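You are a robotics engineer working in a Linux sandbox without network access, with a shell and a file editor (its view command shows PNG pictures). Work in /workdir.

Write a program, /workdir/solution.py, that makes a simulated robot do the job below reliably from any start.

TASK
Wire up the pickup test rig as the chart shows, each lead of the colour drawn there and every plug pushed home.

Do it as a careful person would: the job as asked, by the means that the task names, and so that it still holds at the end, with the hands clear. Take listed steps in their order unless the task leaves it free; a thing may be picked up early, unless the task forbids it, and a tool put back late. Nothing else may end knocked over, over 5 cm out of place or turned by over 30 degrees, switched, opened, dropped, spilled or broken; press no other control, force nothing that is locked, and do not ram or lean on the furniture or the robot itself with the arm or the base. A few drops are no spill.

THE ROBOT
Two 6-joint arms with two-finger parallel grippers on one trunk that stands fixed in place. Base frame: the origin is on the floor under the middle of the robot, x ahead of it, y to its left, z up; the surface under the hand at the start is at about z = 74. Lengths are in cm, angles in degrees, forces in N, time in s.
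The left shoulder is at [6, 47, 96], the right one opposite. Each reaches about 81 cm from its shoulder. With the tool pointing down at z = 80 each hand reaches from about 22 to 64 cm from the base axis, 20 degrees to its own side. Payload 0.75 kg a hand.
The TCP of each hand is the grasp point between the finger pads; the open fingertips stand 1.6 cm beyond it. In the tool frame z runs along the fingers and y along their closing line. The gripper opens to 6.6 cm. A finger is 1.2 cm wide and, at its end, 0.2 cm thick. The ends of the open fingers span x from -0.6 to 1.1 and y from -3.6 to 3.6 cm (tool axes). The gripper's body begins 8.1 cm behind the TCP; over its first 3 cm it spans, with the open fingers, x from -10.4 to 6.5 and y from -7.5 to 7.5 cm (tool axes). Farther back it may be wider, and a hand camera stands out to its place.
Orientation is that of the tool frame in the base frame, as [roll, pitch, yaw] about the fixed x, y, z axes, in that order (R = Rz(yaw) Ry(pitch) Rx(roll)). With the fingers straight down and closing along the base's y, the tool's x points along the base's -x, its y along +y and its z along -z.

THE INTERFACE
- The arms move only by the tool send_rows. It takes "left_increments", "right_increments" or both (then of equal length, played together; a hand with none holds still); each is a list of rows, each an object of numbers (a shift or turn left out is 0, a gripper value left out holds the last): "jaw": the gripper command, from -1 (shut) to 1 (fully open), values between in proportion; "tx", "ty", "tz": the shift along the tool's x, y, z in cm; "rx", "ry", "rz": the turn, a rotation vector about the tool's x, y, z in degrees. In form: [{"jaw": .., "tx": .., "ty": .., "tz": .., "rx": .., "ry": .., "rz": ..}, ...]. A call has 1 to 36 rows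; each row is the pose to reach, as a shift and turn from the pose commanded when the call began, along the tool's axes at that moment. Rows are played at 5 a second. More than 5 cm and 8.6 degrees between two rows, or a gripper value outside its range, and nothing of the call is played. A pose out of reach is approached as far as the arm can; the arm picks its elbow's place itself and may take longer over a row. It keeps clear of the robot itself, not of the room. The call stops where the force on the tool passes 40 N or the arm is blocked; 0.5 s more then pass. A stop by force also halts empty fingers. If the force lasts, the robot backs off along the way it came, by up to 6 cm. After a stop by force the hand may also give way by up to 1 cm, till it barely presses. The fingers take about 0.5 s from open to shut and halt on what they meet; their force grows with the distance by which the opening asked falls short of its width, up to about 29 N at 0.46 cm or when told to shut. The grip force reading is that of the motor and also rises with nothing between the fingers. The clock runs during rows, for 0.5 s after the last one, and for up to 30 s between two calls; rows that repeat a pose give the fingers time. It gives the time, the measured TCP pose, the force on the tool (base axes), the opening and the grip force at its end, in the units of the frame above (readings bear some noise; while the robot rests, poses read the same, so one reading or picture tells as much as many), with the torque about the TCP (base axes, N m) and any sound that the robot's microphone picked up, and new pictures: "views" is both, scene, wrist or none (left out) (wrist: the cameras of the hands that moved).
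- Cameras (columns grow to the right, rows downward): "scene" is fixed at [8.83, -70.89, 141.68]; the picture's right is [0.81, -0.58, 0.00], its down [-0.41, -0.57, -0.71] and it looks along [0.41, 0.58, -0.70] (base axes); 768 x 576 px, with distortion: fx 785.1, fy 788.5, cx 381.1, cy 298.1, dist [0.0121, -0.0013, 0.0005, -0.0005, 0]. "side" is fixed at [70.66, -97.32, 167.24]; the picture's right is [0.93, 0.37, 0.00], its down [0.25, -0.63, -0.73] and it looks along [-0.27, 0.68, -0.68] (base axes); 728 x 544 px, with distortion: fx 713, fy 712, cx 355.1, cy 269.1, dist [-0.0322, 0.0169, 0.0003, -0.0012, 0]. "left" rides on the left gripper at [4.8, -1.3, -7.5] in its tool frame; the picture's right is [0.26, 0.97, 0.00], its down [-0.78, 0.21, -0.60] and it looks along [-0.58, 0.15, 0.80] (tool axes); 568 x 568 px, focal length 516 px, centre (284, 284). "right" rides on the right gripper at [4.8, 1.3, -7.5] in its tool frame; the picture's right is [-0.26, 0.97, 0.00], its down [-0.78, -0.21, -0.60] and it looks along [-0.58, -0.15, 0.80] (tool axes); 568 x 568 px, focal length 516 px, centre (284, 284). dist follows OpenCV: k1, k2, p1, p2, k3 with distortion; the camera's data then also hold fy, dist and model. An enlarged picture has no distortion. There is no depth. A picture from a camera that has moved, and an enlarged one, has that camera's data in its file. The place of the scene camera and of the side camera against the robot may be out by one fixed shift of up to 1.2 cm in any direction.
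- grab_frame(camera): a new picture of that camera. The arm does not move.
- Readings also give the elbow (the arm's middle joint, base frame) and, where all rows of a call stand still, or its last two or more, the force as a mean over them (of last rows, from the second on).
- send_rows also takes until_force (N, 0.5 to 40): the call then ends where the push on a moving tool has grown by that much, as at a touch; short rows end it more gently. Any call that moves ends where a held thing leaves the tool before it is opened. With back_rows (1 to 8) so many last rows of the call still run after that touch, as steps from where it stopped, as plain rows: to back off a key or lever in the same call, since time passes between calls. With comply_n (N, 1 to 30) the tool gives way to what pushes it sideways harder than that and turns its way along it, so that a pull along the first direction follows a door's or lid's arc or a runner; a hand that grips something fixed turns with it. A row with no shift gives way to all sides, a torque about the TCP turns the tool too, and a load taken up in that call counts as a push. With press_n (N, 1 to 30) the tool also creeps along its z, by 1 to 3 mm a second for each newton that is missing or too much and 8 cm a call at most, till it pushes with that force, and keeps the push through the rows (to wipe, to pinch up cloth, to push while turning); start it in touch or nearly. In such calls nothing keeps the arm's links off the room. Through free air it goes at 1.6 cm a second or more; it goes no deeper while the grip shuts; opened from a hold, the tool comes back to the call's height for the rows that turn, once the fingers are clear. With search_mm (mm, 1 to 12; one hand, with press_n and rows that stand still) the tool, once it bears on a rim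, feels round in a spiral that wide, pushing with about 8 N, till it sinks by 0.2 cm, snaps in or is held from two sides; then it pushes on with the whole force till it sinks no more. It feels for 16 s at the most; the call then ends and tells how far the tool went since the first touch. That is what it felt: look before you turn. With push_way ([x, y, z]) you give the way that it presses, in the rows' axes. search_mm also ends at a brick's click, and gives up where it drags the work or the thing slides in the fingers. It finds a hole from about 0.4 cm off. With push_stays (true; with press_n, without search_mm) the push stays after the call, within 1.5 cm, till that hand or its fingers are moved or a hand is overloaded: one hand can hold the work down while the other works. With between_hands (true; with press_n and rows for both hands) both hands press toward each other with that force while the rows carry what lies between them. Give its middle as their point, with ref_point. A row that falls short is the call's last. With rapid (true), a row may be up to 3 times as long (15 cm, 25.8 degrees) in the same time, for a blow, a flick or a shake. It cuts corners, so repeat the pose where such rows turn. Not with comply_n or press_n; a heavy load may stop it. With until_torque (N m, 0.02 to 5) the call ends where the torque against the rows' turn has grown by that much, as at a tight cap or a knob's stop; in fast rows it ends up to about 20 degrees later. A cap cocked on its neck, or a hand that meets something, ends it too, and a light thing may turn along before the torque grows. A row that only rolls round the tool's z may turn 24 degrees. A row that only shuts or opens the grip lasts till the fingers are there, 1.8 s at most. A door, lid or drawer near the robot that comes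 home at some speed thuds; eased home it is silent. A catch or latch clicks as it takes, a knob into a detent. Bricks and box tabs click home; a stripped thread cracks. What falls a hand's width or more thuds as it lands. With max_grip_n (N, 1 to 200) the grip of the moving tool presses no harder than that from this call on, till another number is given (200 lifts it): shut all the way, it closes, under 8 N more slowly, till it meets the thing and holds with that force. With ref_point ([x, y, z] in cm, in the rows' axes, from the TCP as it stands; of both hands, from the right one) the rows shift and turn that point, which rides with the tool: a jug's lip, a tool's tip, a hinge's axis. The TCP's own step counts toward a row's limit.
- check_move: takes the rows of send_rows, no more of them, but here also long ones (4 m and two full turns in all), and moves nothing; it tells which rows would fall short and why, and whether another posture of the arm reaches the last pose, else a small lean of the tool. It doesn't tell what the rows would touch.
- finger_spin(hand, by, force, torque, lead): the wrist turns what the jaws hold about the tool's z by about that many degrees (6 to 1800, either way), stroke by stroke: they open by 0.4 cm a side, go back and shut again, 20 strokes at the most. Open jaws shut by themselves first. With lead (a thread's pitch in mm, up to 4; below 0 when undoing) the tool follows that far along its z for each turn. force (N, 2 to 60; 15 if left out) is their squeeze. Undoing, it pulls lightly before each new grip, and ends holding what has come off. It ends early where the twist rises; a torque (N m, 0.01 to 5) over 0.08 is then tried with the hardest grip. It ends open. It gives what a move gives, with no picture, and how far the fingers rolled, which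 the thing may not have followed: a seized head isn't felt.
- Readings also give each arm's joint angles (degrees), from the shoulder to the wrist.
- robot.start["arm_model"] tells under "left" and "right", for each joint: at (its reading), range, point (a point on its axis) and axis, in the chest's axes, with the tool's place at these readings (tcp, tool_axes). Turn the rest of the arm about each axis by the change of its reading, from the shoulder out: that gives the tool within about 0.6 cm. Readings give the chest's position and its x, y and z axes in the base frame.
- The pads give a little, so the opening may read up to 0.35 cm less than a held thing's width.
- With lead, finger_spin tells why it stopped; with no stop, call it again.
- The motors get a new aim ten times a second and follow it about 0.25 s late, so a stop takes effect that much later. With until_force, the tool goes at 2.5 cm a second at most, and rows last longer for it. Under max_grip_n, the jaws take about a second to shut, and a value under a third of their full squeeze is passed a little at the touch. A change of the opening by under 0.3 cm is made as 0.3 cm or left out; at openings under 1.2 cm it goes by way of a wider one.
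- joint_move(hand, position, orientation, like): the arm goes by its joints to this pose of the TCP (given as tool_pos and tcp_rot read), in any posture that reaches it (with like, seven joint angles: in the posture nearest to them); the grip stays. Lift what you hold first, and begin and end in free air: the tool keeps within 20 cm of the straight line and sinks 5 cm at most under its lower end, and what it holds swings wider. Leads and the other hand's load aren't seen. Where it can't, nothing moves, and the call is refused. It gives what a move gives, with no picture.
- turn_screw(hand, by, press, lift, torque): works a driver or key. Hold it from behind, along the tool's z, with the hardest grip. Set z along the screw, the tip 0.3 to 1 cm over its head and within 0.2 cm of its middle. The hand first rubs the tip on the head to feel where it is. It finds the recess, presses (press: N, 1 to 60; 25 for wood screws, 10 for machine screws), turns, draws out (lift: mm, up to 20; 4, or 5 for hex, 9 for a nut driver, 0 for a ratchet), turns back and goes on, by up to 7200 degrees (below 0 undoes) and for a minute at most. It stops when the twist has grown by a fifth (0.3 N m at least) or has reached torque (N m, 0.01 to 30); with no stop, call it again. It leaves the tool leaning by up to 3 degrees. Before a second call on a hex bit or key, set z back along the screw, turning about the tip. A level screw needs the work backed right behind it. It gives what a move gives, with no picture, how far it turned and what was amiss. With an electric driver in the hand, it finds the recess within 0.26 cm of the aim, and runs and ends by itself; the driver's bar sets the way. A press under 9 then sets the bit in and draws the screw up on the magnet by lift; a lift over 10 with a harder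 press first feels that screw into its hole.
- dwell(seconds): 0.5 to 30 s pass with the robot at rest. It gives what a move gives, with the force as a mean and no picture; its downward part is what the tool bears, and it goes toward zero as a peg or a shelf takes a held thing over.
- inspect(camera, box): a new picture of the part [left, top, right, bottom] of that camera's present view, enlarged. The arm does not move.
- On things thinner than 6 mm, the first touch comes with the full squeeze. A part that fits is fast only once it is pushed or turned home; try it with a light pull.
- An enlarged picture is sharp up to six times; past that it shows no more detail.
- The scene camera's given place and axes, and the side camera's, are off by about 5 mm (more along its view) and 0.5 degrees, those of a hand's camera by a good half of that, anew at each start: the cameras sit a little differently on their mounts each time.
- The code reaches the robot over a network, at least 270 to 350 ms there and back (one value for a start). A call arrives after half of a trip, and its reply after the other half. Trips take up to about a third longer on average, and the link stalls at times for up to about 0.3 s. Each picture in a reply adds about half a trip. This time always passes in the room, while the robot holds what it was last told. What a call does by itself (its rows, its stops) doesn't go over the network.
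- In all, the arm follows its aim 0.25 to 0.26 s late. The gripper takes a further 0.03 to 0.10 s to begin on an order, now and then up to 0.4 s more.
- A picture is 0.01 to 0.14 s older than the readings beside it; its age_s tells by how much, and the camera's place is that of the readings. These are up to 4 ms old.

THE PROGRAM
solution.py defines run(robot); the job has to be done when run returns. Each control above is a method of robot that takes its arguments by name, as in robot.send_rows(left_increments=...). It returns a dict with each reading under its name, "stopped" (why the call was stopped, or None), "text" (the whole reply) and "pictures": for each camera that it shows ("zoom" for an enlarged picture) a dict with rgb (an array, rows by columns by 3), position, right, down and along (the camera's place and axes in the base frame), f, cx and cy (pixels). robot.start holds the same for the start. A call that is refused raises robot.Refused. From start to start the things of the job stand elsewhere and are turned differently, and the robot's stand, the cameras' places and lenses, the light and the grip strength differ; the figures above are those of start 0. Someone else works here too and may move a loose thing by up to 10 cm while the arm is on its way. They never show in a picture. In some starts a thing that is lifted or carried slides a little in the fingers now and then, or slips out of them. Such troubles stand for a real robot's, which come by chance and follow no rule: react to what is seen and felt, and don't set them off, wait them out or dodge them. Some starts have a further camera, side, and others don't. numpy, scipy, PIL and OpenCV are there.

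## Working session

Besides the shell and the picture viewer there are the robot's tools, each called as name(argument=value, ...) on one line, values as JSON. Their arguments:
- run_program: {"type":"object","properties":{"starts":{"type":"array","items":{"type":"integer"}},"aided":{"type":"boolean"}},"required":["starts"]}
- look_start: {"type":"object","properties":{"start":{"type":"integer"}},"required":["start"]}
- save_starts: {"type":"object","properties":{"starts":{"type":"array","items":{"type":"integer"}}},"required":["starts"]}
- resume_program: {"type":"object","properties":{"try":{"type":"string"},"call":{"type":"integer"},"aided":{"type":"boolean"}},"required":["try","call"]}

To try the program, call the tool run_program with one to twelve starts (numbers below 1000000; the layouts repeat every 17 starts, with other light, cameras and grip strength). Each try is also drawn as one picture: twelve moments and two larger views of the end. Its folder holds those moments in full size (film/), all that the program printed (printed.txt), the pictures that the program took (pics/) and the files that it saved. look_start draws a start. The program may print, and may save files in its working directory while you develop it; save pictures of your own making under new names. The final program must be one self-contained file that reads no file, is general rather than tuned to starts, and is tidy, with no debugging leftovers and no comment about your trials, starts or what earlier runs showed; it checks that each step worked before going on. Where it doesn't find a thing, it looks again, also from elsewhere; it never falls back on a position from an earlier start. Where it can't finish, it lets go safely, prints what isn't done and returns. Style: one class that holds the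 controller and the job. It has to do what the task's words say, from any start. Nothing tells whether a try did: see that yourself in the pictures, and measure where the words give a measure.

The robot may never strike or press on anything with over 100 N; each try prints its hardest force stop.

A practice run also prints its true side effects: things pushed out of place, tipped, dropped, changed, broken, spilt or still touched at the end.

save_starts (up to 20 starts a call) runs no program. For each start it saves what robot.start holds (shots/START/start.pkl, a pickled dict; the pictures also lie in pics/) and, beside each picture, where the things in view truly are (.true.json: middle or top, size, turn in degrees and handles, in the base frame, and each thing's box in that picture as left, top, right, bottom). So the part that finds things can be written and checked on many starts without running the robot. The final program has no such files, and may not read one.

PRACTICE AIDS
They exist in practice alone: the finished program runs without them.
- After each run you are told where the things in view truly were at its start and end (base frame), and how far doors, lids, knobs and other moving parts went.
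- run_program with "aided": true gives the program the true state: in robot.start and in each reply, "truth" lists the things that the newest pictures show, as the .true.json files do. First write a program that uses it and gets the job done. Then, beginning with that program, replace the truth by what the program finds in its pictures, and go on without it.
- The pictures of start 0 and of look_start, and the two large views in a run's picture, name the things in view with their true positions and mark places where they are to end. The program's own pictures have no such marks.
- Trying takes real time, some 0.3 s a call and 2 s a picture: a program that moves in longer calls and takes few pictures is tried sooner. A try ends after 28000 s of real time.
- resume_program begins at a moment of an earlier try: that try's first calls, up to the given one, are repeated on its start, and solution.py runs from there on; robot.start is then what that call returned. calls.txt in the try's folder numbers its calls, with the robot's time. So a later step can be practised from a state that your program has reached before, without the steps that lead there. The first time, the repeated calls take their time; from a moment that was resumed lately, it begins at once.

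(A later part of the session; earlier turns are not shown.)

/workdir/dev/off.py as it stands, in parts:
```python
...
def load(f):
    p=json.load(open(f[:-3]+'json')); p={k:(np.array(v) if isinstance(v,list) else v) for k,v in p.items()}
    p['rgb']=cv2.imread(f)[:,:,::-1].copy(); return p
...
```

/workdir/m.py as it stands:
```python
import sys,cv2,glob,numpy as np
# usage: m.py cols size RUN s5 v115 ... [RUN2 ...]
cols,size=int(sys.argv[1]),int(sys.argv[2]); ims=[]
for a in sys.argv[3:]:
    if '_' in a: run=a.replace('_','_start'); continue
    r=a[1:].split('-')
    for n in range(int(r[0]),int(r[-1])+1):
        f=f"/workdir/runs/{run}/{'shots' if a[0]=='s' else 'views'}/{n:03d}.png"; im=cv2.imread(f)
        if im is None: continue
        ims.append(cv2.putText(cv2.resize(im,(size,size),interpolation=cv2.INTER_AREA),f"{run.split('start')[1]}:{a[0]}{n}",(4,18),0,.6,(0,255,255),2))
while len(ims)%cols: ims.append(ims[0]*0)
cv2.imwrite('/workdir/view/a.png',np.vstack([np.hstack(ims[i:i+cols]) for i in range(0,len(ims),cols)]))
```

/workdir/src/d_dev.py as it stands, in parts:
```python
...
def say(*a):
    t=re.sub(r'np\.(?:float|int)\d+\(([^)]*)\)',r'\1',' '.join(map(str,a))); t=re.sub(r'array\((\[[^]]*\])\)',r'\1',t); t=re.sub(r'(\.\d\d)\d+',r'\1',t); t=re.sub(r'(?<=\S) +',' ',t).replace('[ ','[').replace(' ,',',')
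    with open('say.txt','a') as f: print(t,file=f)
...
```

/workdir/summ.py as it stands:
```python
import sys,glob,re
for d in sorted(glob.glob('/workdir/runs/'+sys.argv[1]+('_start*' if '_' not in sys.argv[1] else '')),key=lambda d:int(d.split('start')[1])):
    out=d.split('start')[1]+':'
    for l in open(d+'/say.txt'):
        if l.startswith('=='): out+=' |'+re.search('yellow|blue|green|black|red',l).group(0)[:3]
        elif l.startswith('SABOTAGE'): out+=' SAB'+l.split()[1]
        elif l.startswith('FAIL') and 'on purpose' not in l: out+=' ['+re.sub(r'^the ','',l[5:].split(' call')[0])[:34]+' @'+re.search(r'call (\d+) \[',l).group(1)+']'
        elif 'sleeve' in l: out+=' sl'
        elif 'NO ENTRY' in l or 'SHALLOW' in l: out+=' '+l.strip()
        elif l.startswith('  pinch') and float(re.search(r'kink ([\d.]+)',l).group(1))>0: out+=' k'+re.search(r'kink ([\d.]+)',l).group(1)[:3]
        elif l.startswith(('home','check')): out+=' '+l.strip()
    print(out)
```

run_program(starts=[29,30,31,32,33,34,35,36,37,38,39,40], aided=true)

```text
start 29: the program ran to its end; ended at 4528 s after 1503 calls; force stops 0; side effects: none; picture: runs/036_start29/film.png
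truly, at the start (base frame, cm): blue lead middle [73.4, 41.3, 74.3]; blue plug middle [70.4, 32.3, 74.6], turned 105.0 degrees; blue plug middle [66.9, 34.3, 74.6], turned 16.0 degrees; yellow lead middle [61.4, 42.2, 74.3]; yellow plug middle [58.7, 33.0, 74.6], turned 86.0 degrees; yellow plug middle [55.2, 34.9, 74.6], turned 95.0 degrees; red lead middle [46.8, 44.3, 74.3]; red plug middle [50.2, 35.6, 74.6], turned 149.0 degrees; red plug middle [46.2, 35.0, 74.6], turned 145.0 degrees; black lead middle [35.1, 44.6, 74.3]; black plug middle [38.3, 35.6, 74.6], turned 146.0 degrees; black plug middle [34.4, 35.0, 74.6], turned 127.0 degrees; green lead middle [59.3, -29.1, 74.3]; green plug middle [63.0, -20.3, 74.6], turned 37.0 degrees; green plug middle [59.1, -19.6, 74.6], turned 124.0 degrees; black lead middle [50.6, -24.2, 74.3]
truly, at the end (base frame, cm): blue lead middle [59.8, 14.9, 82.7]; blue plug middle [61.7, 19.5, 79.3], turned 105.0 degrees; blue plug middle [51.1, 12.1, 79.3], turned 105.0 degrees; yellow lead middle [57.0, 3.7, 83.6]; yellow plug middle [51.1, 7.3, 79.3], turned 102.0 degrees; yellow plug middle [61.7, 8.5, 79.3], turned 105.0 degrees; red lead middle [44.3, 24.6, 83.9]; red plug middle [51.1, 21.1, 79.6], turned 108.0 degrees; red plug middle [40.4, 21.8, 79.6], turned -13.0 degrees; black lead middle [41.8, 16.9, 82.4]; black plug middle [40.3, 10.9, 79.3], turned 101.0 degrees; black plug middle [40.3, 17.1, 79.3], turned -11.0 degrees; green lead middle [61.1, 0.0, 80.5]; green plug middle [52.3, 4.5, 79.3], turned 74.0 degrees; green plug middle [59.2, 0.6, 78.9], turned 119.0 degrees; black lead middle [43.6, 2.8, 86.5]
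green lead: the plug does not go into bridge pickup
green lead: the plug is stuck
green lead: the right hand does not have the plug
green lead: the plug is no longer there
green lead: the plug is no longer there
green lead: the plug is no longer there
green lead: the plug is no longer there
green lead: the plug is no longer there
green lead: the plug is no longer there
green lead: the plug is no longer there
green lead: the plug is no longer there
green lead: the plug is no longer there
green lead: the plug is no longer there
green lead: the plug is no longer there
green lead: the plug is no longer there
green lead: the plug is no longer there
green lead: the plug is no longer there
green lead: the plug is no longer there
green lead: the plug is no longer there
green lead: the plug is no longer there
green lead: the plug is no longer there
green lead: the plug is no longer there
green lead: the plug is no longer there
green lead: the plug is no longer there
not done: bridge pickup has no plug pushed home
not done: selector bridge has no plug pushed home

start 30: the program ran to its end; ended at 1495 s after 601 calls; force stops 0; side effects: none; picture: runs/036_start30/film.png
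truly, at the start (base frame, cm): blue lead middle [62.6, 37.2, 74.3]; blue plug middle [62.2, 27.6, 74.6], turned 121.0 degrees; blue plug middle [58.3, 28.7, 74.6], turned 32.0 degrees; yellow lead middle [52.2, 34.5, 74.3]; yellow plug middle [54.4, 25.2, 74.6], turned 116.0 degrees; yellow plug middle [50.4, 25.1, 74.6], turned 124.0 degrees; red lead middle [40.9, 39.1, 74.3]; red plug middle [45.7, 31.2, 74.6], turned 152.0 degrees; red plug middle [41.9, 29.8, 74.6], turned 59.0 degrees; black lead middle [34.1, 37.4, 74.3]; black plug middle [34.6, 27.8, 74.6], turned 133.0 degrees; black plug middle [30.7, 28.5, 74.6], turned 128.0 degrees; green lead middle [55.0, -31.0, 74.3]; green plug middle [56.6, -21.6, 74.6], turned 50.0 degrees; green plug middle [52.6, -21.8, 74.6], turned 138.0 degrees; black lead middle [47.7, -30.0, 74.3]
truly, at the end (base frame, cm): blue lead middle [54.8, 9.6, 82.9]; blue plug middle [56.7, 14.5, 79.3], turned 106.0 degrees; blue plug middle [46.1, 7.1, 79.3], turned 99.0 degrees; yellow lead middle [52.3, 0.0, 87.1]; yellow plug middle [46.1, 2.3, 79.3], turned 95.0 degrees; yellow plug middle [56.7, 3.5, 79.3], turned 103.0 degrees; red lead middle [39.3, 19.7, 83.4]; red plug middle [46.1, 16.0, 79.6], turned 104.0 degrees; red plug middle [35.3, 16.9, 79.5], turned 10.0 degrees; black lead middle [39.1, 9.5, 85.9]; black plug middle [35.3, 12.1, 79.3], turned 104.0 degrees; black plug middle [35.3, 5.9, 79.3], turned 88.0 degrees; green lead middle [54.7, -4.8, 82.2]; green plug middle [56.7, -7.5, 79.3], turned 69.0 degrees; green plug middle [46.1, -2.5, 79.3], turned 79.0 degrees; black lead middle [38.2, -3.9, 84.3]

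start 31: the program ran to its end; ended at 1510 s after 617 calls; force stops 0; side effects: none; picture: runs/036_start31/film.png
truly, at the start (base frame, cm): blue lead middle [59.1, 29.5, 74.3]; blue plug middle [58.8, 20.0, 74.6], turned 122.0 degrees; blue plug middle [54.9, 20.9, 74.6], turned 33.0 degrees; yellow lead middle [44.6, 33.9, 74.3]; yellow plug middle [46.7, 24.6, 74.6], turned 115.0 degrees; yellow plug middle [42.7, 24.5, 74.6], turned 124.0 degrees; red lead middle [34.6, 34.7, 74.4]; red plug middle [38.8, 26.0, 74.6], turned 26.0 degrees; red plug middle [34.9, 26.0, 74.6], turned 36.0 degrees; black lead middle [30.0, 34.4, 74.4]; black plug middle [31.3, 25.4, 74.6], turned -104.0 degrees; black plug middle [27.6, 24.8, 74.6], turned 153.0 degrees; green lead middle [51.4, -38.6, 74.3]; green plug middle [53.8, -29.4, 74.6], turned 46.0 degrees; green plug middle [49.8, -29.3, 74.6], turned 133.0 degrees; black lead middle [35.4, -33.2, 74.3]
truly, at the end (base frame, cm): blue lead middle [49.8, 4.8, 82.7]; blue plug middle [51.7, 9.5, 79.3], turned 109.0 degrees; blue plug middle [41.1, 2.1, 79.3], turned 96.0 degrees; yellow lead middle [47.1, -4.8, 87.3]; yellow plug middle [41.1, -2.7, 79.3], turned 92.0 degrees; yellow plug middle [51.7, -1.5, 79.3], turned 101.0 degrees; red lead middle [34.1, 12.7, 82.2]; red plug middle [41.1, 11.0, 79.6], turned 101.0 degrees; red plug middle [30.3, 11.8, 79.5], turned -14.0 degrees; black lead middle [33.8, 4.1, 86.4]; black plug middle [30.3, 7.1, 79.3], turned 88.0 degrees; black plug middle [30.3, 0.9, 79.3], turned 86.0 degrees; green lead middle [48.9, -11.3, 82.1]; green plug middle [41.1, -7.5, 79.3], turned 87.0 degrees; green plug middle [51.7, -12.5, 79.3], turned -159.0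 degrees; black lead middle [33.6, -7.5, 86.4]

start 32: the program ran to its end; ended at 1520 s after 648 calls; force stops 0; side effects: none; picture: runs/036_start32/film.png
truly, at the start (base frame, cm): blue lead middle [63.3, 40.7, 74.3]; blue plug middle [68.6, 32.8, 74.6], turned 158.0 degrees; blue plug middle [64.9, 31.3, 74.6], turned 69.0 degrees; yellow lead middle [54.4, 41.6, 74.3]; yellow plug middle [57.0, 32.4, 74.6], turned 121.0 degrees; yellow plug middle [53.0, 32.2, 74.6], turned 128.0 degrees; red lead middle [47.7, 40.9, 74.3]; red plug middle [48.5, 31.7, 74.6], turned 133.0 degrees; red plug middle [44.6, 32.1, 74.6], turned 129.0 degrees; black lead middle [36.3, 42.6, 74.3]; black plug middle [37.7, 33.1, 74.6], turned 134.0 degrees; black plug middle [33.7, 33.4, 74.6], turned 116.0 degrees; green lead middle [61.4, -26.0, 74.3]; green plug middle [65.0, -17.2, 74.6], turned 38.0 degrees; green plug middle [61.0, -16.5, 74.6], turned 126.0 degrees; black lead middle [47.6, -22.5, 74.4]
truly, at the end (base frame, cm): blue lead middle [59.8, 14.8, 82.8]; blue plug middle [61.7, 19.5, 79.3], turned 106.0 degrees; blue plug middle [51.1, 12.1, 79.3], turned 104.0 degrees; yellow lead middle [57.4, 5.3, 87.3]; yellow plug middle [51.1, 7.3, 79.3], turned 106.0 degrees; yellow plug middle [61.7, 8.5, 79.3], turned 109.0 degrees; red lead middle [44.7, 24.8, 84.0]; red plug middle [51.1, 21.0, 79.6], turned 108.0 degrees; red plug middle [40.4, 21.8, 79.6], turned -13.0 degrees; black lead middle [41.6, 16.9, 82.4]; black plug middle [40.3, 10.9, 79.3], turned 100.0 degrees; black plug middle [40.3, 17.1, 79.3], turned -12.0 degrees; green lead middle [59.7, 0.5, 82.3]; green plug middle [61.7, -2.5, 79.3], turned 72.0 degrees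; green plug middle [51.1, 2.5, 79.3], turned 80.0 degrees; black lead middle [42.0, 0.1, 83.7]
stopped: stopped in row 3 (right hand): the arm was blocked (hand on the other arm); the commanded pose is now the measured one

start 33: the program ran to its end; ended at 1705 s after 705 calls; force stops 1, the hardest at 47 N; side effects: none; picture: runs/036_start33/film.png
truly, at the start (base frame, cm): blue lead middle [63.9, 37.6, 74.3]; blue plug middle [63.1, 28.1, 74.6], turned 119.0 degrees; blue plug middle [59.3, 29.2, 74.6], turned 30.0 degrees; yellow lead middle [52.7, 35.7, 74.3]; yellow plug middle [54.4, 26.3, 74.6], turned 113.0 degrees; yellow plug middle [50.4, 26.4, 74.6], turned 122.0 degrees; red lead middle [44.6, 35.5, 74.3]; red plug middle [46.1, 26.3, 74.6], turned 137.0 degrees; red plug middle [42.1, 26.5, 74.6], turned 133.0 degrees; black lead middle [31.0, 39.2, 74.3]; black plug middle [34.3, 30.2, 74.6], turned 147.0 degrees; black plug middle [30.3, 29.6, 74.6], turned 128.0 degrees; green lead middle [51.8, -35.8, 75.3]; green plug middle [56.5, -27.6, 74.6], turned -178.0 degrees; green plug middle [53.1, -27.3, 74.7], turned 83.0 degrees; black lead middle [44.7, -29.3, 74.3]
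truly, at the end (base frame, cm): blue lead middle [54.9, 9.7, 82.7]; blue plug middle [56.7, 14.5, 79.3], turned 109.0 degrees; blue plug middle [46.1, 7.1, 79.3], turned 104.0 degrees; yellow lead middle [52.4, 0.3, 87.3]; yellow plug middle [46.1, 2.3, 79.3], turned 100.0 degrees; yellow plug middle [56.7, 3.5, 79.3], turned 107.0 degrees; red lead middle [39.4, 20.1, 84.2]; red plug middle [46.1, 16.0, 79.6], turned 18.0 degrees; red plug middle [35.3, 16.9, 79.5], turned 16.0 degrees; black lead middle [37.2, 11.8, 82.3]; black plug middle [35.3, 5.9, 79.3], turned 93.0 degrees; black plug middle [35.3, 12.1, 79.3], turned -19.0 degrees; green lead middle [53.3, -6.5, 82.1]; green plug middle [46.1, -2.5, 79.3], turned -100.0 degrees; green plug middle [56.7, -7.5, 79.3], turned 76.0 degrees; black lead middle [38.6, -2.4, 86.4]
red lead: the plug does not snap into battery
red lead: the left hand does not have the plug

start 34: the program ran to its end; ended at 1402 s after 595 calls; force stops 0; side effects: none; picture: runs/036_start34/film.png
truly, at the start (base frame, cm): blue lead middle [56.1, 25.7, 74.3]; blue plug middle [57.3, 16.3, 74.6], turned 131.0 degrees; blue plug middle [53.3, 16.6, 74.6], turned 42.0 degrees; yellow lead middle [49.8, 27.4, 74.3]; yellow plug middle [48.3, 18.0, 74.6], turned 94.0 degrees; yellow plug middle [44.5, 19.4, 74.6], turned 102.0 degrees; red lead middle [38.1, 26.2, 74.3]; red plug middle [38.4, 16.9, 74.6], turned 130.0 degrees; red plug middle [34.5, 17.6, 74.6], turned 126.0 degrees; black lead middle [24.3, 25.5, 74.3]; black plug middle [26.7, 16.2, 74.6], turned 141.0 degrees; black plug middle [22.7, 16.1, 74.6], turned 122.0 degrees; green lead middle [58.6, -40.0, 74.3]; green plug middle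 [54.9, -31.2, 74.6], turned 82.0 degrees; green plug middle [51.7, -33.5, 74.6], turned 170.0 degrees; black lead middle [44.2, -41.9, 74.3]
truly, at the end (base frame, cm): blue lead middle [49.8, -0.6, 83.1]; blue plug middle [51.7, 4.5, 79.3], turned 100.0 degrees; blue plug middle [41.1, -2.9, 79.3], turned 94.0 degrees; yellow lead middle [47.2, -10.1, 87.0]; yellow plug middle [41.1, -7.7, 79.3], turned 88.0 degrees; yellow plug middle [51.7, -6.5, 79.3], turned 104.0 degrees; red lead middle [35.2, 6.9, 87.9]; red plug middle [41.1, 6.0, 79.6], turned 99.0 degrees; red plug middle [30.3, 6.8, 79.6], turned -88.0 degrees; black lead middle [31.7, 2.5, 83.0]; black plug middle [30.3, -4.1, 79.3], turned 84.0 degrees; black plug middle [30.3, 2.1, 79.3], turned -3.0 degrees; green lead middle [48.6, -16.3, 82.1]; green plug middle [41.1, -12.5, 79.3], turned 77.0 degrees; green plug middle [51.7, -17.5, 79.3], turned -156.0 degrees; black lead middle [31.6, -14.9, 82.9]

start 35: the program ran to its end; ended at 2496 s after 924 calls; force stops 0; side effects: none; picture: runs/036_start35/film.png
truly, at the start (base frame, cm): blue lead middle [57.3, 31.0, 74.3]; blue plug middle [56.3, 21.5, 74.6], turned 118.0 degrees; blue plug middle [52.5, 22.7, 74.6], turned 29.0 degrees; yellow lead middle [43.5, 31.1, 74.3]; yellow plug middle [47.7, 22.5, 74.6], turned 104.0 degrees; yellow plug middle [43.9, 21.6, 74.6], turned 75.0 degrees; red lead middle [40.2, 35.1, 74.4]; red plug middle [40.1, 26.0, 74.6], turned -171.0 degrees; red plug middle [36.0, 26.6, 74.6], turned 161.0 degrees; black lead middle [26.1, 33.8, 74.3]; black plug middle [27.6, 24.3, 74.6], turned 135.0 degrees; black plug middle [23.6, 24.5, 74.6], turned 117.0 degrees; green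 lead middle [52.3, -34.1, 74.3]; green plug middle [53.3, -24.6, 74.6], turned 54.0 degrees; green plug middle [49.3, -25.0, 74.6], turned 141.0 degrees; black lead middle [39.6, -37.0, 74.3]
truly, at the end (base frame, cm): blue lead middle [49.8, 4.4, 83.2]; blue plug middle [51.7, 9.5, 79.3], turned 102.0 degrees; blue plug middle [41.1, 2.1, 79.3], turned 92.0 degrees; yellow lead middle [47.5, -5.0, 87.0]; yellow plug middle [41.1, -2.7, 79.3], turned 88.0 degrees; yellow plug middle [51.7, -1.5, 79.3], turned 102.0 degrees; red lead middle [34.9, 15.0, 84.4]; red plug middle [41.1, 11.0, 79.6], turned 103.0 degrees; red plug middle [30.4, 12.0, 79.6], turned -31.0 degrees; black lead middle [33.7, 4.7, 85.7]; black plug middle [30.3, 0.9, 79.3], turned 82.0 degrees; black plug middle [30.3, 7.1, 79.3], turned -90.0 degrees; green lead middle [49.7, -9.3, 82.5]; green plug middle [51.7, -12.5, 79.3], turned 74.0 degrees; green plug middle [41.1, -7.5, 79.3], turned 80.0 degrees; black lead middle [36.5, -12.4, 85.1]
black lead: the plug has turned in the fingers
black lead: no plug hangs there
black lead: no plug hangs there
black lead: no plug hangs there
black lead: no plug hangs there
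black lead: no plug hangs there
black lead: no plug hangs there
black lead: no plug hangs there
black lead: no plug hangs there
black lead: no plug hangs there

start 36: the program ran to its end; ended at 1810 s after 749 calls; force stops 0; side effects: none; picture: runs/036_start36/film.png
truly, at the start (base frame, cm): blue lead middle [68.8, 31.9, 74.3]; blue plug middle [71.7, 22.8, 74.6], turned 141.0 degrees; blue plug middle [67.7, 22.4, 74.6], turned 52.0 degrees; yellow lead middle [55.7, 32.6, 74.3]; yellow plug middle [56.8, 22.6, 74.6], turned 35.0 degrees; yellow plug middle [52.3, 24.2, 74.6], turned 132.0 degrees; red lead middle [48.3, 30.3, 74.3]; red plug middle [49.7, 21.4, 74.6], turned 144.0 degrees; red plug middle [45.6, 21.1, 74.6], turned 31.0 degrees; black lead middle [34.4, 31.6, 74.3]; black plug middle [37.0, 22.3, 74.6], turned 142.0 degrees; black plug middle [33.0, 22.1, 74.6], turned 123.0 degrees; green lead middle [61.6, -37.1, 74.3]; green plug middle [62.3, -27.6, 74.6], turned 56.0 degrees; green plug middle [58.4, -28.2, 74.6], turned 144.0 degrees; black lead middle [50.8, -34.9, 74.3]
truly, at the end (base frame, cm): blue lead middle [59.8, 5.1, 82.6]; blue plug middle [61.7, 9.5, 79.3], turned 109.0 degrees; blue plug middle [51.1, 2.1, 79.3], turned 105.0 degrees; yellow lead middle [56.2, -3.6, 87.9]; yellow plug middle [61.7, -1.5, 79.3], turned -114.0 degrees; yellow plug middle [51.1, -2.7, 79.3], turned -110.0 degrees; red lead middle [44.9, 14.7, 84.6]; red plug middle [51.1, 11.0, 79.5], turned 100.0 degrees; red plug middle [40.3, 11.9, 79.6], turned -34.0 degrees; black lead middle [41.7, 6.8, 82.4]; black plug middle [40.3, 0.9, 79.3], turned 96.0 degrees; black plug middle [40.3, 7.1, 79.3], turned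 -18.0 degrees; green lead middle [59.7, -9.3, 82.2]; green plug middle [61.7, -12.5, 79.3], turned 76.0 degrees; green plug middle [51.1, -7.5, 79.3], turned 73.0 degrees; black lead middle [40.6, -8.5, 84.9]
yellow lead: the right hand does not have the plug
yellow lead: the right hand does not have the plug
yellow lead: the right hand does not have the plug

start 37: the program ran to its end; ended at 1864 s after 759 calls; force stops 1, the hardest at 40 N; side effects: none; picture: runs/036_start37/film.png
truly, at the start (base frame, cm): blue lead middle [58.0, 44.0, 74.3]; blue plug middle [59.9, 34.7, 74.6], turned 135.0 degrees; blue plug middle [55.9, 34.7, 74.6], turned 46.0 degrees; yellow lead middle [50.4, 47.4, 74.3]; yellow plug middle [52.2, 38.1, 74.6], turned 112.0 degrees; yellow plug middle [48.2, 38.1, 74.6], turned 131.0 degrees; red lead middle [44.7, 44.2, 74.3]; red plug middle [44.2, 34.9, 74.6], turned 125.0 degrees; red plug middle [40.3, 36.0, 74.6], turned 121.0 degrees; black lead middle [35.3, 49.2, 74.3]; black plug middle [35.1, 39.7, 74.6], turned 125.0 degrees; black plug middle [31.2, 40.6, 74.6], turned 106.0 degrees; green lead middle [53.3, -20.3, 74.5]; green plug middle [58.6, -12.5, 74.6], turned -35.0 degrees; green plug middle [55.0, -10.9, 74.6], turned -30.0 degrees; black lead middle [52.5, -17.9, 74.4]
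truly, at the end (base frame, cm): blue lead middle [54.8, 19.7, 82.7]; blue plug middle [56.7, 24.5, 79.3], turned 105.0 degrees; blue plug middle [46.1, 17.1, 79.3], turned 108.0 degrees; yellow lead middle [52.3, 10.5, 87.4]; yellow plug middle [46.1, 12.3, 79.3], turned 107.0 degrees; yellow plug middle [56.7, 13.5, 79.3], turned 110.0 degrees; red lead middle [39.3, 29.7, 84.0]; red plug middle [46.1, 26.0, 79.6], turned 104.0 degrees; red plug middle [35.4, 26.8, 79.6], turned -2.0 degrees; black lead middle [36.6, 21.5, 83.6]; black plug middle [35.3, 15.9, 79.3], turned 19.0 degrees; black plug middle [35.3, 22.1, 79.3], turned -69.0 degrees; green lead middle [53.6, 3.7, 82.1]; green plug middle [46.1, 7.5, 79.3], turned 86.0 degrees; green plug middle [56.7, 2.5, 79.3], turned -160.0 degrees; black lead middle [38.9, -1.0, 82.8]
black lead: the plug has turned in the fingers
black lead: the cord is caught
black lead: the left hand does not have the plug

start 38: the program ran to its end; ended at 1565 s after 662 calls; force stops 0; side effects: none; picture: runs/036_start38/film.png
truly, at the start (base frame, cm): blue lead middle [54.0, 39.6, 74.3]; blue plug middle [55.3, 30.2, 74.6], turned 132.0 degrees; blue plug middle [51.3, 30.5, 74.6], turned 43.0 degrees; yellow lead middle [44.7, 37.1, 74.3]; yellow plug middle [47.8, 28.1, 74.6], turned 121.0 degrees; yellow plug middle [43.8, 27.6, 74.6], turned 130.0 degrees; red lead middle [35.0, 34.1, 74.3]; red plug middle [38.1, 25.3, 74.6], turned 148.0 degrees; red plug middle [34.1, 24.8, 74.6], turned 143.0 degrees; black lead middle [24.2, 33.9, 74.3]; black plug middle [27.6, 24.9, 74.6], turned 147.0 degrees; black plug middle [23.7, 24.3, 74.6], turned 128.0 degrees; green lead middle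 [52.7, -28.3, 74.3]; green plug middle [52.7, -18.8, 74.6], turned 60.0 degrees; green plug middle [48.8, -19.6, 74.6], turned 147.0 degrees; black lead middle [46.7, -28.6, 74.3]
truly, at the end (base frame, cm): blue lead middle [48.7, 12.4, 82.1]; blue plug middle [41.1, 7.1, 79.3], turned 100.0 degrees; blue plug middle [51.7, 14.5, 79.3], turned -47.0 degrees; yellow lead middle [47.3, 0.4, 87.4]; yellow plug middle [41.1, 2.3, 79.3], turned 103.0 degrees; yellow plug middle [51.7, 3.5, 79.3], turned 106.0 degrees; red lead middle [36.1, 14.6, 87.8]; red plug middle [30.3, 16.9, 79.5], turned 98.0 degrees; red plug middle [41.1, 16.0, 79.6], turned 104.0 degrees; black lead middle [31.4, 12.1, 82.6]; black plug middle [30.3, 5.9, 79.3], turned 86.0 degrees; black plug middle [30.3, 12.1, 79.3], turned 5.0 degrees; green lead middle [48.8, -6.3, 82.1]; green plug middle [41.1, -2.5, 79.3], turned 83.0 degrees; green plug middle [51.7, -7.5, 79.3], turned -159.0 degrees; black lead middle [31.6, -4.9, 82.8]

start 39: the program ran to its end; ended at 1452 s after 595 calls; force stops 0; side effects: none; picture: runs/036_start39/film.png
truly, at the start (base frame, cm): blue lead middle [66.2, 35.0, 74.3]; blue plug middle [66.1, 25.5, 74.6], turned 123.0 degrees; blue plug middle [62.2, 26.4, 74.6], turned 34.0 degrees; yellow lead middle [56.1, 29.5, 74.3]; yellow plug middle [58.6, 20.3, 74.6], turned 121.0 degrees; yellow plug middle [54.6, 20.0, 74.6], turned 128.0 degrees; red lead middle [50.2, 33.9, 74.3]; red plug middle [49.6, 24.6, 74.6], turned 124.0 degrees; red plug middle [45.7, 25.8, 74.6], turned 120.0 degrees; black lead middle [37.7, 34.6, 74.3]; black plug middle [41.5, 25.8, 74.6], turned 149.0 degrees; black plug middle [37.5, 25.1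, 74.6], turned 130.0 degrees; green lead middle [60.8, -36.4, 74.3]; green plug middle [63.2, -27.1, 74.6], turned 45.0 degrees; green plug middle [59.2, -27.0, 74.6], turned 133.0 degrees; black lead middle [48.4, -33.6, 74.3]
truly, at the end (base frame, cm): blue lead middle [59.8, 4.7, 82.8]; blue plug middle [61.7, 9.5, 79.3], turned 110.0 degrees; blue plug middle [51.1, 2.1, 79.3], turned 104.0 degrees; yellow lead middle [57.5, -4.0, 87.6]; yellow plug middle [51.1, -2.7, 79.3], turned 104.0 degrees; yellow plug middle [61.7, -1.5, 79.3], turned 123.0 degrees; red lead middle [44.6, 14.9, 84.3]; red plug middle [51.1, 11.0, 79.6], turned 104.0 degrees; red plug middle [40.3, 11.9, 79.5], turned -19.0 degrees; black lead middle [44.1, 4.5, 85.8]; black plug middle [40.3, 7.1, 79.3], turned 99.0 degrees; black plug middle [40.3, 0.9, 79.3], turned 93.0 degrees; green lead middle [59.7, -9.5, 82.3]; green plug middle [61.7, -12.5, 79.3], turned 74.0 degrees; green plug middle [51.1, -7.5, 79.3], turned 75.0 degrees; black lead middle [41.6, -9.7, 82.9]

start 40: the program ran to its end; ended at 1470 s after 609 calls; force stops 0; side effects: none; picture: runs/036_start40/film.png
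truly, at the start (base frame, cm): blue lead middle [56.2, 42.2, 74.4]; blue plug middle [61.8, 34.6, 74.6], turned 34.0 degrees; blue plug middle [58.4, 32.8, 74.6], turned -14.0 degrees; yellow lead middle [51.8, 41.4, 74.4]; yellow plug middle [53.5, 32.1, 74.6], turned 30.0 degrees; yellow plug middle [49.5, 32.2, 74.6], turned 164.0 degrees; red lead middle [46.2, 39.9, 74.3]; red plug middle [45.6, 30.5, 74.6], turned 141.0 degrees; red plug middle [41.8, 31.8, 74.6], turned 136.0 degrees; black lead middle [30.7, 41.4, 74.3]; black plug middle [33.1, 32.2, 74.6], turned 141.0 degrees; black plug middle [29.1, 32.0, 74.6], turned 122.0 degrees; green lead middle [63.9, -24.5, 74.3]; green plug middle [61.1, -15.4, 74.6], turned 77.0 degrees; green plug middle [57.6, -17.4, 74.6], turned 165.0 degrees; black lead middle [51.1, -26.7, 74.3]
truly, at the end (base frame, cm): blue lead middle [53.2, 16.8, 82.0]; blue plug middle [46.1, 12.1, 79.3], turned -167.0 degrees; blue plug middle [56.7, 19.5, 79.3], turned -154.0 degrees; yellow lead middle [52.3, 5.1, 87.2]; yellow plug middle [46.1, 7.3, 79.3], turned 98.0 degrees; yellow plug middle [56.7, 8.5, 79.3], turned 106.0 degrees; red lead middle [39.4, 24.6, 84.0]; red plug middle [46.1, 21.1, 79.6], turned 109.0 degrees; red plug middle [35.4, 21.8, 79.6], turned -22.0 degrees; black lead middle [35.8, 17.2, 82.2]; black plug middle [35.3, 10.9, 79.3], turned 102.0 degrees; black plug middle [35.3, 17.1, 79.3], turned -5.0 degrees; green lead middle [54.7, 0.7, 82.1]; green plug middle [56.7, -2.5, 79.3], turned 73.0 degrees; green plug middle [46.1, 2.5, 79.3], turned 83.0 degrees; black lead middle [36.9, -0.1, 83.0]
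```

```bash
cd /workdir; python3 summ.py 036 | cut -c1-420; grep -h "  take" runs/036_start*/say.txt | awk '{printf "%s:%s ", $2,$3; if ($3>1.03 && $3<1.15) printf "| "}' | fold -w 200; echo; grep -h "   shift" runs/036_start*/say.txt | awk '{c[$2]++} END{for(k in c) printf "%s:%s ",k,c[k]}'; echo; grep -h "carried" runs/036_start*/say.txt | python3 -c "
import sys,re,numpy as np
X=np.array([[float(v) for v in re.findall(r'-?\d+\.?\d*',l)][:3] for l in sys.stdin if l.startswith('  carr')]); print(np.percentile(np.linalg.norm(X,axis=1),[50,90,97,99,100]))"
```

```text
29: |yel |blu NO ENTRY |gre SHALLOW NO ENTRY NO ENTRY [plug does not go into bridge picku @318] [plug is stuck @343] [right hand does not have the plug @353] [plug is no longer there @375] [plug is no longer there @409] [plug is no longer there @447] [plug is no longer there @489] [plug is no longer there @527] [plug is no longer there @565] [plug is no longer there @603] [plug is no longer there @641] [plug is no lo
30: |yel |blu |gre |bla |bla SHALLOW |bla |red check 0 [] home 14 1495.2
31: |yel NO ENTRY |blu |gre |bla |bla |bla |red check 0 [] home 14 1510.4
32: |yel |blu |gre |bla |bla |bla |red home 14 1520.3
33: |yel |blu SHALLOW |gre |bla |bla |bla |red sl sl sl sl [plug does not snap into battery @587] [left hand does not have the plug @598] check 0 [] home 14 1705.2
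34: |yel |blu |gre |bla |bla |bla |red check 0 [] home 14 1402.0
35: |yel NO ENTRY |blu |gre |bla |bla SHALLOW [plug has turned in the fingers @431] [no plug hangs there @458] [no plug hangs there @470] [no plug hangs there @482] |bla [no plug hangs there @584] [no plug hangs there @596] [no plug hangs there @608] [no plug hangs there @637] [no plug hangs there @649] [no plug hangs there @661] k1.0 |red check 0 [] home 14 2495.5
36: |yel [right hand does not have the plug @50] [right hand does not have the plug @70] [right hand does not have the plug @89] |blu |gre |bla |bla |bla |red sl sl check 0 [] home 14 1810.1
37: |yel |blu |gre |bla [plug has turned in the fingers @324] k0.6 [cord is caught @360] [left hand does not have the plug @383] |bla |bla |red sl check 0 [] home 14 1864.1
38: |yel sl |blu |gre |bla SHALLOW |bla |bla |red check 0 [] home 14 1565.1
39: |yel |blu |gre |bla |bla |bla |red check 0 [] home 14 1452.0
40: |yel |blu |gre |bla |bla |bla |red check 0 [] home 14 1469.8
-22:1.12 | -22:1.09 | -22:1.18 22:1.23 0:1.23 -22:1.18 22:1.23 0:1.23 -22:1.12 | -22:1.09 | -22:1.18 22:1.15 0:1.23 -22:1.11 | -22:1.11 | -22:1.11 | -22:1.11 | -22:1.23 22:1.11 | -22:1.11 | -22:1.08 |
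 -22:1.1 | -22:1.1 | -22:1.22 22:1.22 0:1.22 -22:1.1 | -22:1.1 | -22:1.14 | -22:1.18 22:1.22 0:1.22 -22:1.08 | -22:1.1 | -22:1.08 | -22:1.15 22:1.22 0:1.22 -22:1.22 22:1.22 0:1.22 -22:1.24 22:1.22 0:1
.24 -22:1.17 22:1.24 0:1.24 -22:1.09 | -22:1.12 | -22:1.12 | -22:1.16 22:1.25 0:1.22 -22:1.12 | -22:1.09 | -22:1.19 22:1.22 0:1.09 | -22:1.12 | -22:1.09 | -22:1.12 | -22:1.23 22:1.15 0:1.24 -22:1.12 |
 -22:1.22 22:1.15 0:1.24 -22:1.09 | -22:1.22 22:1.11 | -22:1.08 | -22:1.1 | -22:1.08 | -22:1.22 22:1.08 | -22:1.2 22:1.22 0:1.22 -22:1.1 | -22:1.24 22:1.08 | -22:1.1 | -22:1.2 22:1.2 0:1.24 -22:0.0 -2
2:0.0 -22:0.0 -22:1.09 | -22:1.22 22:1.13 | -22:1.09 | -22:1.09 | -22:1.15 22:1.24 0:1.22 -22:1.15 22:1.22 0:1.22 -22:1.24 22:1.18 0:1.24 -22:1.01 22:0.92 0:1.05 | -22:1.1 | -22:1.1 | -22:1.22 22:1.22
 0:1.25 -22:1.14 | -22:0.0 -22:1.14 | -22:1.1 | -22:1.22 22:1.22 0:1.25 -22:1.1 | -22:1.18 22:1.25 0:1.22 -22:1.07 | -22:1.24 22:1.01 0:1.2 -22:1.2 22:1.22 0:1.22 -22:1.13 | -22:1.22 22:1.22 0:1.22 -2
2:1.13 | -22:1.11 | -22:1.12 | -22:1.1 | -22:1.1 | -22:1.1 | -22:1.22 22:1.22 0:1.25 -22:1.16 22:1.13 | -22:1.22 22:1.23 0:1.23 -22:1.09 | -22:1.12 | -22:1.09 | -22:1.15 22:1.25 0:1.22 -22:1.22 22:1.2
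2 0:1.22 -22:1.09 | -22:1.18 22:1.25 0:1.25 
0:126 1:47 2:15 3:4 4:2 5:3 6:2 7:1 8:1 12:1 
[0.28905016 0.55142524 0.79835963 1.04783286 2.10164222]
```

```bash
cd /workdir; grep -n "  take" runs/036_start30/say.txt runs/036_start34/say.txt | sed 's/runs.036_//; s/say.txt:[0-9]*://' | tr '\n' ';'; python3 - <<'E'
import cv2,re,numpy as np
ims=[]
for st in (30,34):
    for l in open(f'/workdir/runs/036_start{st}/say.txt'):
        if l.startswith('  take'):
            _,sw,w,n=l.split(); im=cv2.imread(f'/workdir/runs/036_start{st}/views/{int(n):03d}.png')[130:400,150:420]
            im=(255*(im/255.)**.7).astype(np.uint8)
            ims.append(cv2.putText(im.copy(),f'{st} {sw} {w}',(4,18),0,.6,(0,255,255),2))
ims=ims[:20]
while len(ims)%5: ims.append(ims[0]*0)
cv2.imwrite('/workdir/view/a.png',np.vstack([np.hstack(ims[i:i+5]) for i in range(0,len(ims),5)]))
E
```

```text
start30/  take -22 1.11 35;start30/  take -22 1.11 61;start30/  take -22 1.11 86;start30/  take -22 1.11 111;start30/  take -22 1.23 136;start30/  take 22 1.11 137;start30/  take -22 1.11 174;start30/  take -22 1.08 199;start34/  take -22 1.09 35;start34/  take -22 1.12 60;start34/  take -22 1.23 85;start34/  take 22 1.15 86;start34/  take 0 1.24 87;start34/  take -22 1.12 112;start34/  take -22 1.22 137;start34/  take 22 1.15 138;start34/  take 0 1.24 139;start34/  take -22 1.09 165;start34/  take -22 1.22 190;start34/  take 22 1.11 191;
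```

View /workdir/view/a.png

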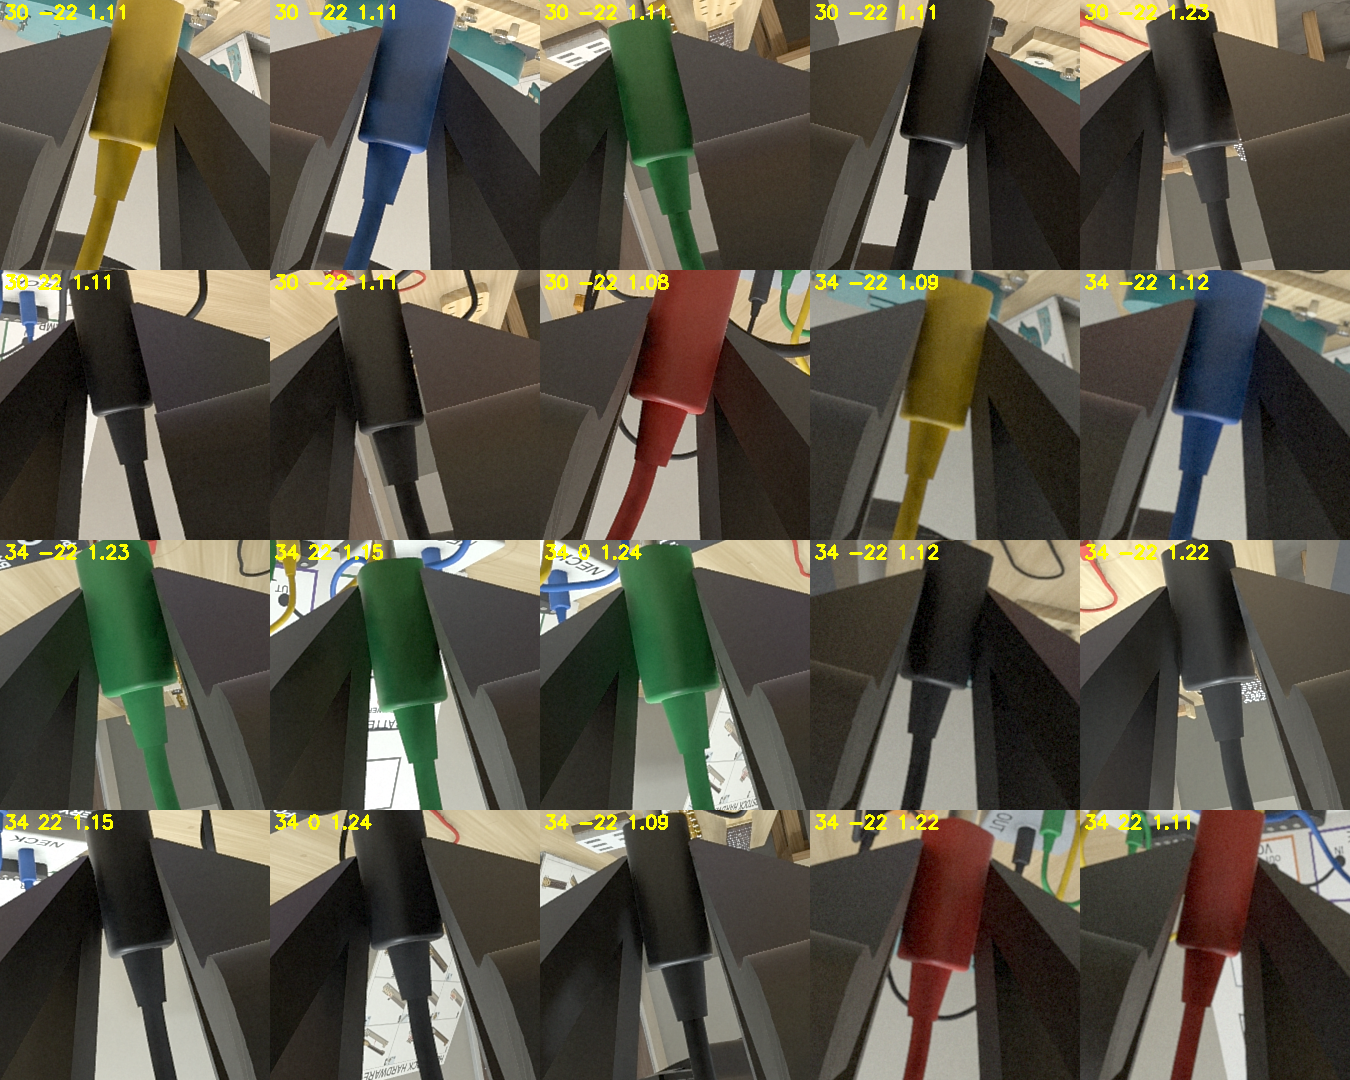

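```bash
cd /workdir; tail -8 runs/036_start32/say.txt | cut -c1-200; tail -12 runs/036_start32/calls.txt | cut -c1-200; python3 - <<'E'
import pickle
L=pickle.load(open('/workdir/runs/036_start32/log.pkl','rb'))
for n,k,o in L[-14:]:
    if 'time' in o: print(n,[ (x[0],len(k[x])) for x in k if 'incr' in x],o['left_tool_pos'],o['right_tool_pos'],o['stopped'] and o['stopped'][:30])
E
```

```text
   press 15.0 tilt 44.79 [-0.04 -0.03 -0.51] F [-2.77 -1.87 18.1 ] 1.22
   TEXT ['heard: snap']
   press 17.0 tilt 47.29 [-0.07 -0.05 -0.9 ] F [0.37 0.2 13.6 ] 1.22
   press 12.0 tilt 44.79 [-0.09 -0.06 -0.9 ] F [-8.96 -5.74 21. ] 1.22
  shot 7
   TEXT ['left hand out of reach, approached as far as the arm can: row 2 (row 2: the arm is stretched; short by 1.2 cm ']
   TEXT ['stopped in row 3 (right hand): the arm was blocked (hand on the other arm); the commanded pose is now the meas']
home 14 1520.3
637 1496.7 s send_rows
638 1499.3 s send_rows
639 1501.1 s send_rows
640 1502.8 s send_rows
641 1504.2 s send_rows
642 1505.4 s send_rows
643 1506.7 s send_rows
644 1510.9 s send_rows
645 1512.3 s send_rows
646 1514.4 s send_rows
647 1515.6 s send_rows
648 1520.3 s send_rows
send_rows [('r', 22)] [40.14, 7.89, 111.02] [30.88, -8.89, 99.08] None
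send_rows [('r', 9)] [40.15, 7.89, 111.02] [45.06, -8.38, 97.0] None
send_rows [('r', 7)] [40.15, 7.88, 111.02] [42.16, 0.35, 93.48] None
send_rows [('r', 8)] [40.1, 7.89, 111.07] [31.45, 0.73, 96.7] None
send_rows [('r', 3)] [40.11, 7.89, 111.07] [31.41, 0.69, 96.76] None
send_rows [('r', 3)] [40.09, 7.71, 111.09] [31.24, 0.44, 96.88] stopped in row 3 (right hand):
send_rows [('l', 3)] [40.1, 7.72, 111.07] [31.25, 0.46, 96.84] None
send_rows [('l', 2)] [38.47, 9.61, 112.39] [31.13, 0.58, 96.85] None
send_rows [('l', 2)] [37.84, 10.5, 112.62] [31.14, 0.58, 96.85] None
send_rows [('l', 17)] [36.33, 62.39, 104.11] [31.15, 0.59, 96.86] None
send_rows [('r', 3)] [36.32, 62.38, 104.1] [31.16, 0.59, 96.86] None
send_rows [('r', 6)] [36.3, 62.38, 104.09] [30.56, 0.29, 104.11] None
send_rows [('r', 2)] [36.28, 62.37, 104.09] [30.04, -0.28, 107.04] None
send_rows [('r', 19)] [36.23, 62.36, 104.09] [36.57, -62.73, 104.65] None
```

```bash
cd /workdir; awk '/approach bridge pickup/{f=1} f{print} /plug is stuck/{exit}' runs/036_start29/say.txt | cut -c1-150 | grep -v "^  dry" | head -70
```

```text
  approach bridge pickup 68.87 50.92
  carried [0.08 0.07 0.4 ] [[-9.2, -4.4, 0.7]]
  in hand 95 [-0.27 -0.04 0.96] was [-0.3 -0. 0.94] tilt 48.03 50.0 0.70
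  ref 97 stroke err [-0.18 0.03 -0.16] hole [0.33 -0. -0.13]
  try [0. 0.] got [-0.08 -0.01 -0.17]
   press 5.0 tilt 48.25 [-0.21 0.01 -0.19] F [1.46 -2.42 6.7 ] 1.23
   press 6.0 tilt 47.97 [-0.18 0.01 -0.4 ] F [-2.45 0.16 8.4 ] 1.2
   shift 7 98
  SHALLOW
   press -3.0 tilt 47.97 [-0.05 -0.02 0.16] F [7.86 -6.02 0.4 ] 1.2
   press -6.0 tilt 47.97 [-0.32 -0.79 0.95] F [2.38 -2.03 -0.7 ] 1.15
  in hand 101 [-0.26 -0.04 0.97] was [-0.27 -0.04 0.96] tilt 39.96 48.03 0.68
  in hand 104 [-0.27 -0.03 0.96] was [-0.26 -0.04 0.97] tilt 39.87 39.96 0.73
  ref 106 stroke err [-0.02 0.3 0.02] hole [-0.25 -0.21 -0.19]
  try [0. 0.] got [-0.19 -0.08 0.02]
  try [0. 0.] got [-0.09 -0.04 0.01]
  try [0.04 -0. ] got [-0.02 0.04 0.01]
  try [0.08 -0. ] got [0.03 -0.12 0.01]
  try [0.12 0. ] got [0.14 -0.16 0.02]
  try [0.12 0. ] got [0.03 -0.05 0. ]
  NO ENTRY
  in hand 109 [-0.27 -0.04 0.96] was [-0.27 -0.03 0.96] tilt 42.19 39.87 0.73
  ref 111 stroke err [0.21 -0.17 -0.1 ] hole [0.17 -0.35 -0.13]
  try [0. 0.] got [0.04 -0.19 -0.01]
  try [0. 0.] got [-0.06 -0.02 -0.01]
  try [0.08 0. ] got [0.15 0.06 -0.03]
  try [0. 0.] got [0.05 0.02 0. ]
  try [-0.12 -0. ] got [-0.12 0. -0.02]
  try [0.12 -0.04] got [0.11 -0.11 -0.01]
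  NO ENTRY
FAIL the plug does not go into bridge pickup call 318 [3.05, 1.15]
  shot 3
 step green ['selector bridge'] [] plug None call 323 t 805.6
 step green ['selector bridge'] [] None None call 327 t 815.7
  approach selector bridge 77.94 50.47
   press -3.0 tilt 49.99 [-0.06 -0.01 0.02] F [4.35 0.06 -0.1 ] 1.09
   press -6.0 tilt 49.99 [0.09 -0.02 0.06] F [4.59 -1.47 -9.2 ] 1.09
   press -9.0 tilt 49.99 [0.1 -0.03 0.06] F [4.58 -0.71 -7.3 ] 1.09
   press -12.0 tilt 49.99 [0.11 -0.03 0.11] F [3.26 -1.95 -9.4 ] 1.09
   press -15.0 tilt 49.99 [0.13 -0.03 0.18] F [1.47 -1.1 -12.2 ] 1.09
   press -18.0 tilt 49.99 [0.15 -0.04 0.22] F [4.2 -3.07 -12.7 ] 1.09
   press -20.0 tilt 49.99 [0.16 -0.05 0.26] F [3.64 -2.55 -16.7 ] 1.09
   press -22.0 tilt 49.99 [0.19 -0.05 0.38] F [-3.32 0.83 -16.2 ] 1.09
   press -24.0 tilt 49.99 [0.39 -0.07 0.71] F [3.63 -2.77 -14.5 ] 1.09
   TEXT ['heard: pop']
   press -26.0 tilt 49.99 [0.76 -0.07 1.25] F [10.43 -5.56 -12. ] 1.09
FAIL the plug is stuck call 343 [3.05, 1.09]
```

```bash
cd /workdir; python3 m.py 4 380 036_29 v95 v97 v98 v101 v106 v111 s3 s4; python3 - <<'E'
import pickle
L=pickle.load(open('/workdir/runs/036_start32/log.pkl','rb'))
for n,k,o in L[-28:-13]:
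    if 'time' in o: print(n,[ (x[0],len(k[x])) for x in k if 'incr' in x],o['left_tool_pos'],o['left_joint angles'],'reach' in o['text'])
E
```

```text
send_rows [('l', 8)] [35.41, 33.73, 105.91] [-1.7, -30.0, 0.0, 138.6, 68.1, 49.8, -119.1] False
send_rows [('r', 3)] [35.46, 33.71, 105.95] [-1.7, -30.0, 0.0, 138.5, 68.1, 49.8, -119.1] False
send_rows [('r', 3)] [35.47, 33.72, 105.99] [-1.7, -30.0, 0.0, 138.5, 68.1, 49.8, -119.1] False
send_rows [('r', 6)] [35.47, 33.71, 106.05] [-1.7, -30.0, 0.0, 138.4, 68.1, 49.8, -119.1] False
send_rows [('r', 18)] [35.5, 33.74, 106.11] [-1.8, -30.1, 0.0, 138.3, 68.1, 49.8, -119.1] False
send_rows [('l', 21)] [36.57, 18.58, 102.83] [43.3, 29.5, 0.0, 56.9, -1.0, 117.7, 7.9] False
send_rows [('l', 8)] [47.25, 21.04, 99.74] [33.0, 29.6, 0.0, 59.4, -2.1, 94.6, 6.9] False
send_rows [('l', 7)] [43.39, 12.7, 97.08] [43.6, 26.8, 0.0, 69.3, -2.8, 78.1, 7.2] False
send_rows [('l', 8)] [35.45, 9.18, 101.78] [52.5, 37.7, 0.0, 42.5, -1.2, 113.4, 7.5] False
send_rows [('l', 3)] [35.47, 9.2, 101.8] [52.5, 37.7, 0.0, 42.4, -1.3, 113.5, 7.5] False
send_rows [('l', 6)] [36.58, 7.81, 108.57] [52.5, 36.3, 0.0, 30.4, -1.2, 114.5, 7.5] False
send_rows [('l', 2)] [38.1, 5.79, 109.28] [52.5, 42.4, 0.0, 17.4, -1.2, 115.4, 7.8] False
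send_rows [('l', 18)] [40.22, 7.84, 110.67] [49.3, 42.0, 0.0, 15.3, -1.2, 116.2, 6.5] True
send_rows [('r', 22)] [40.14, 7.89, 111.02] [49.3, 42.4, 0.0, 13.7, -1.2, 117.1, 6.5] False
```

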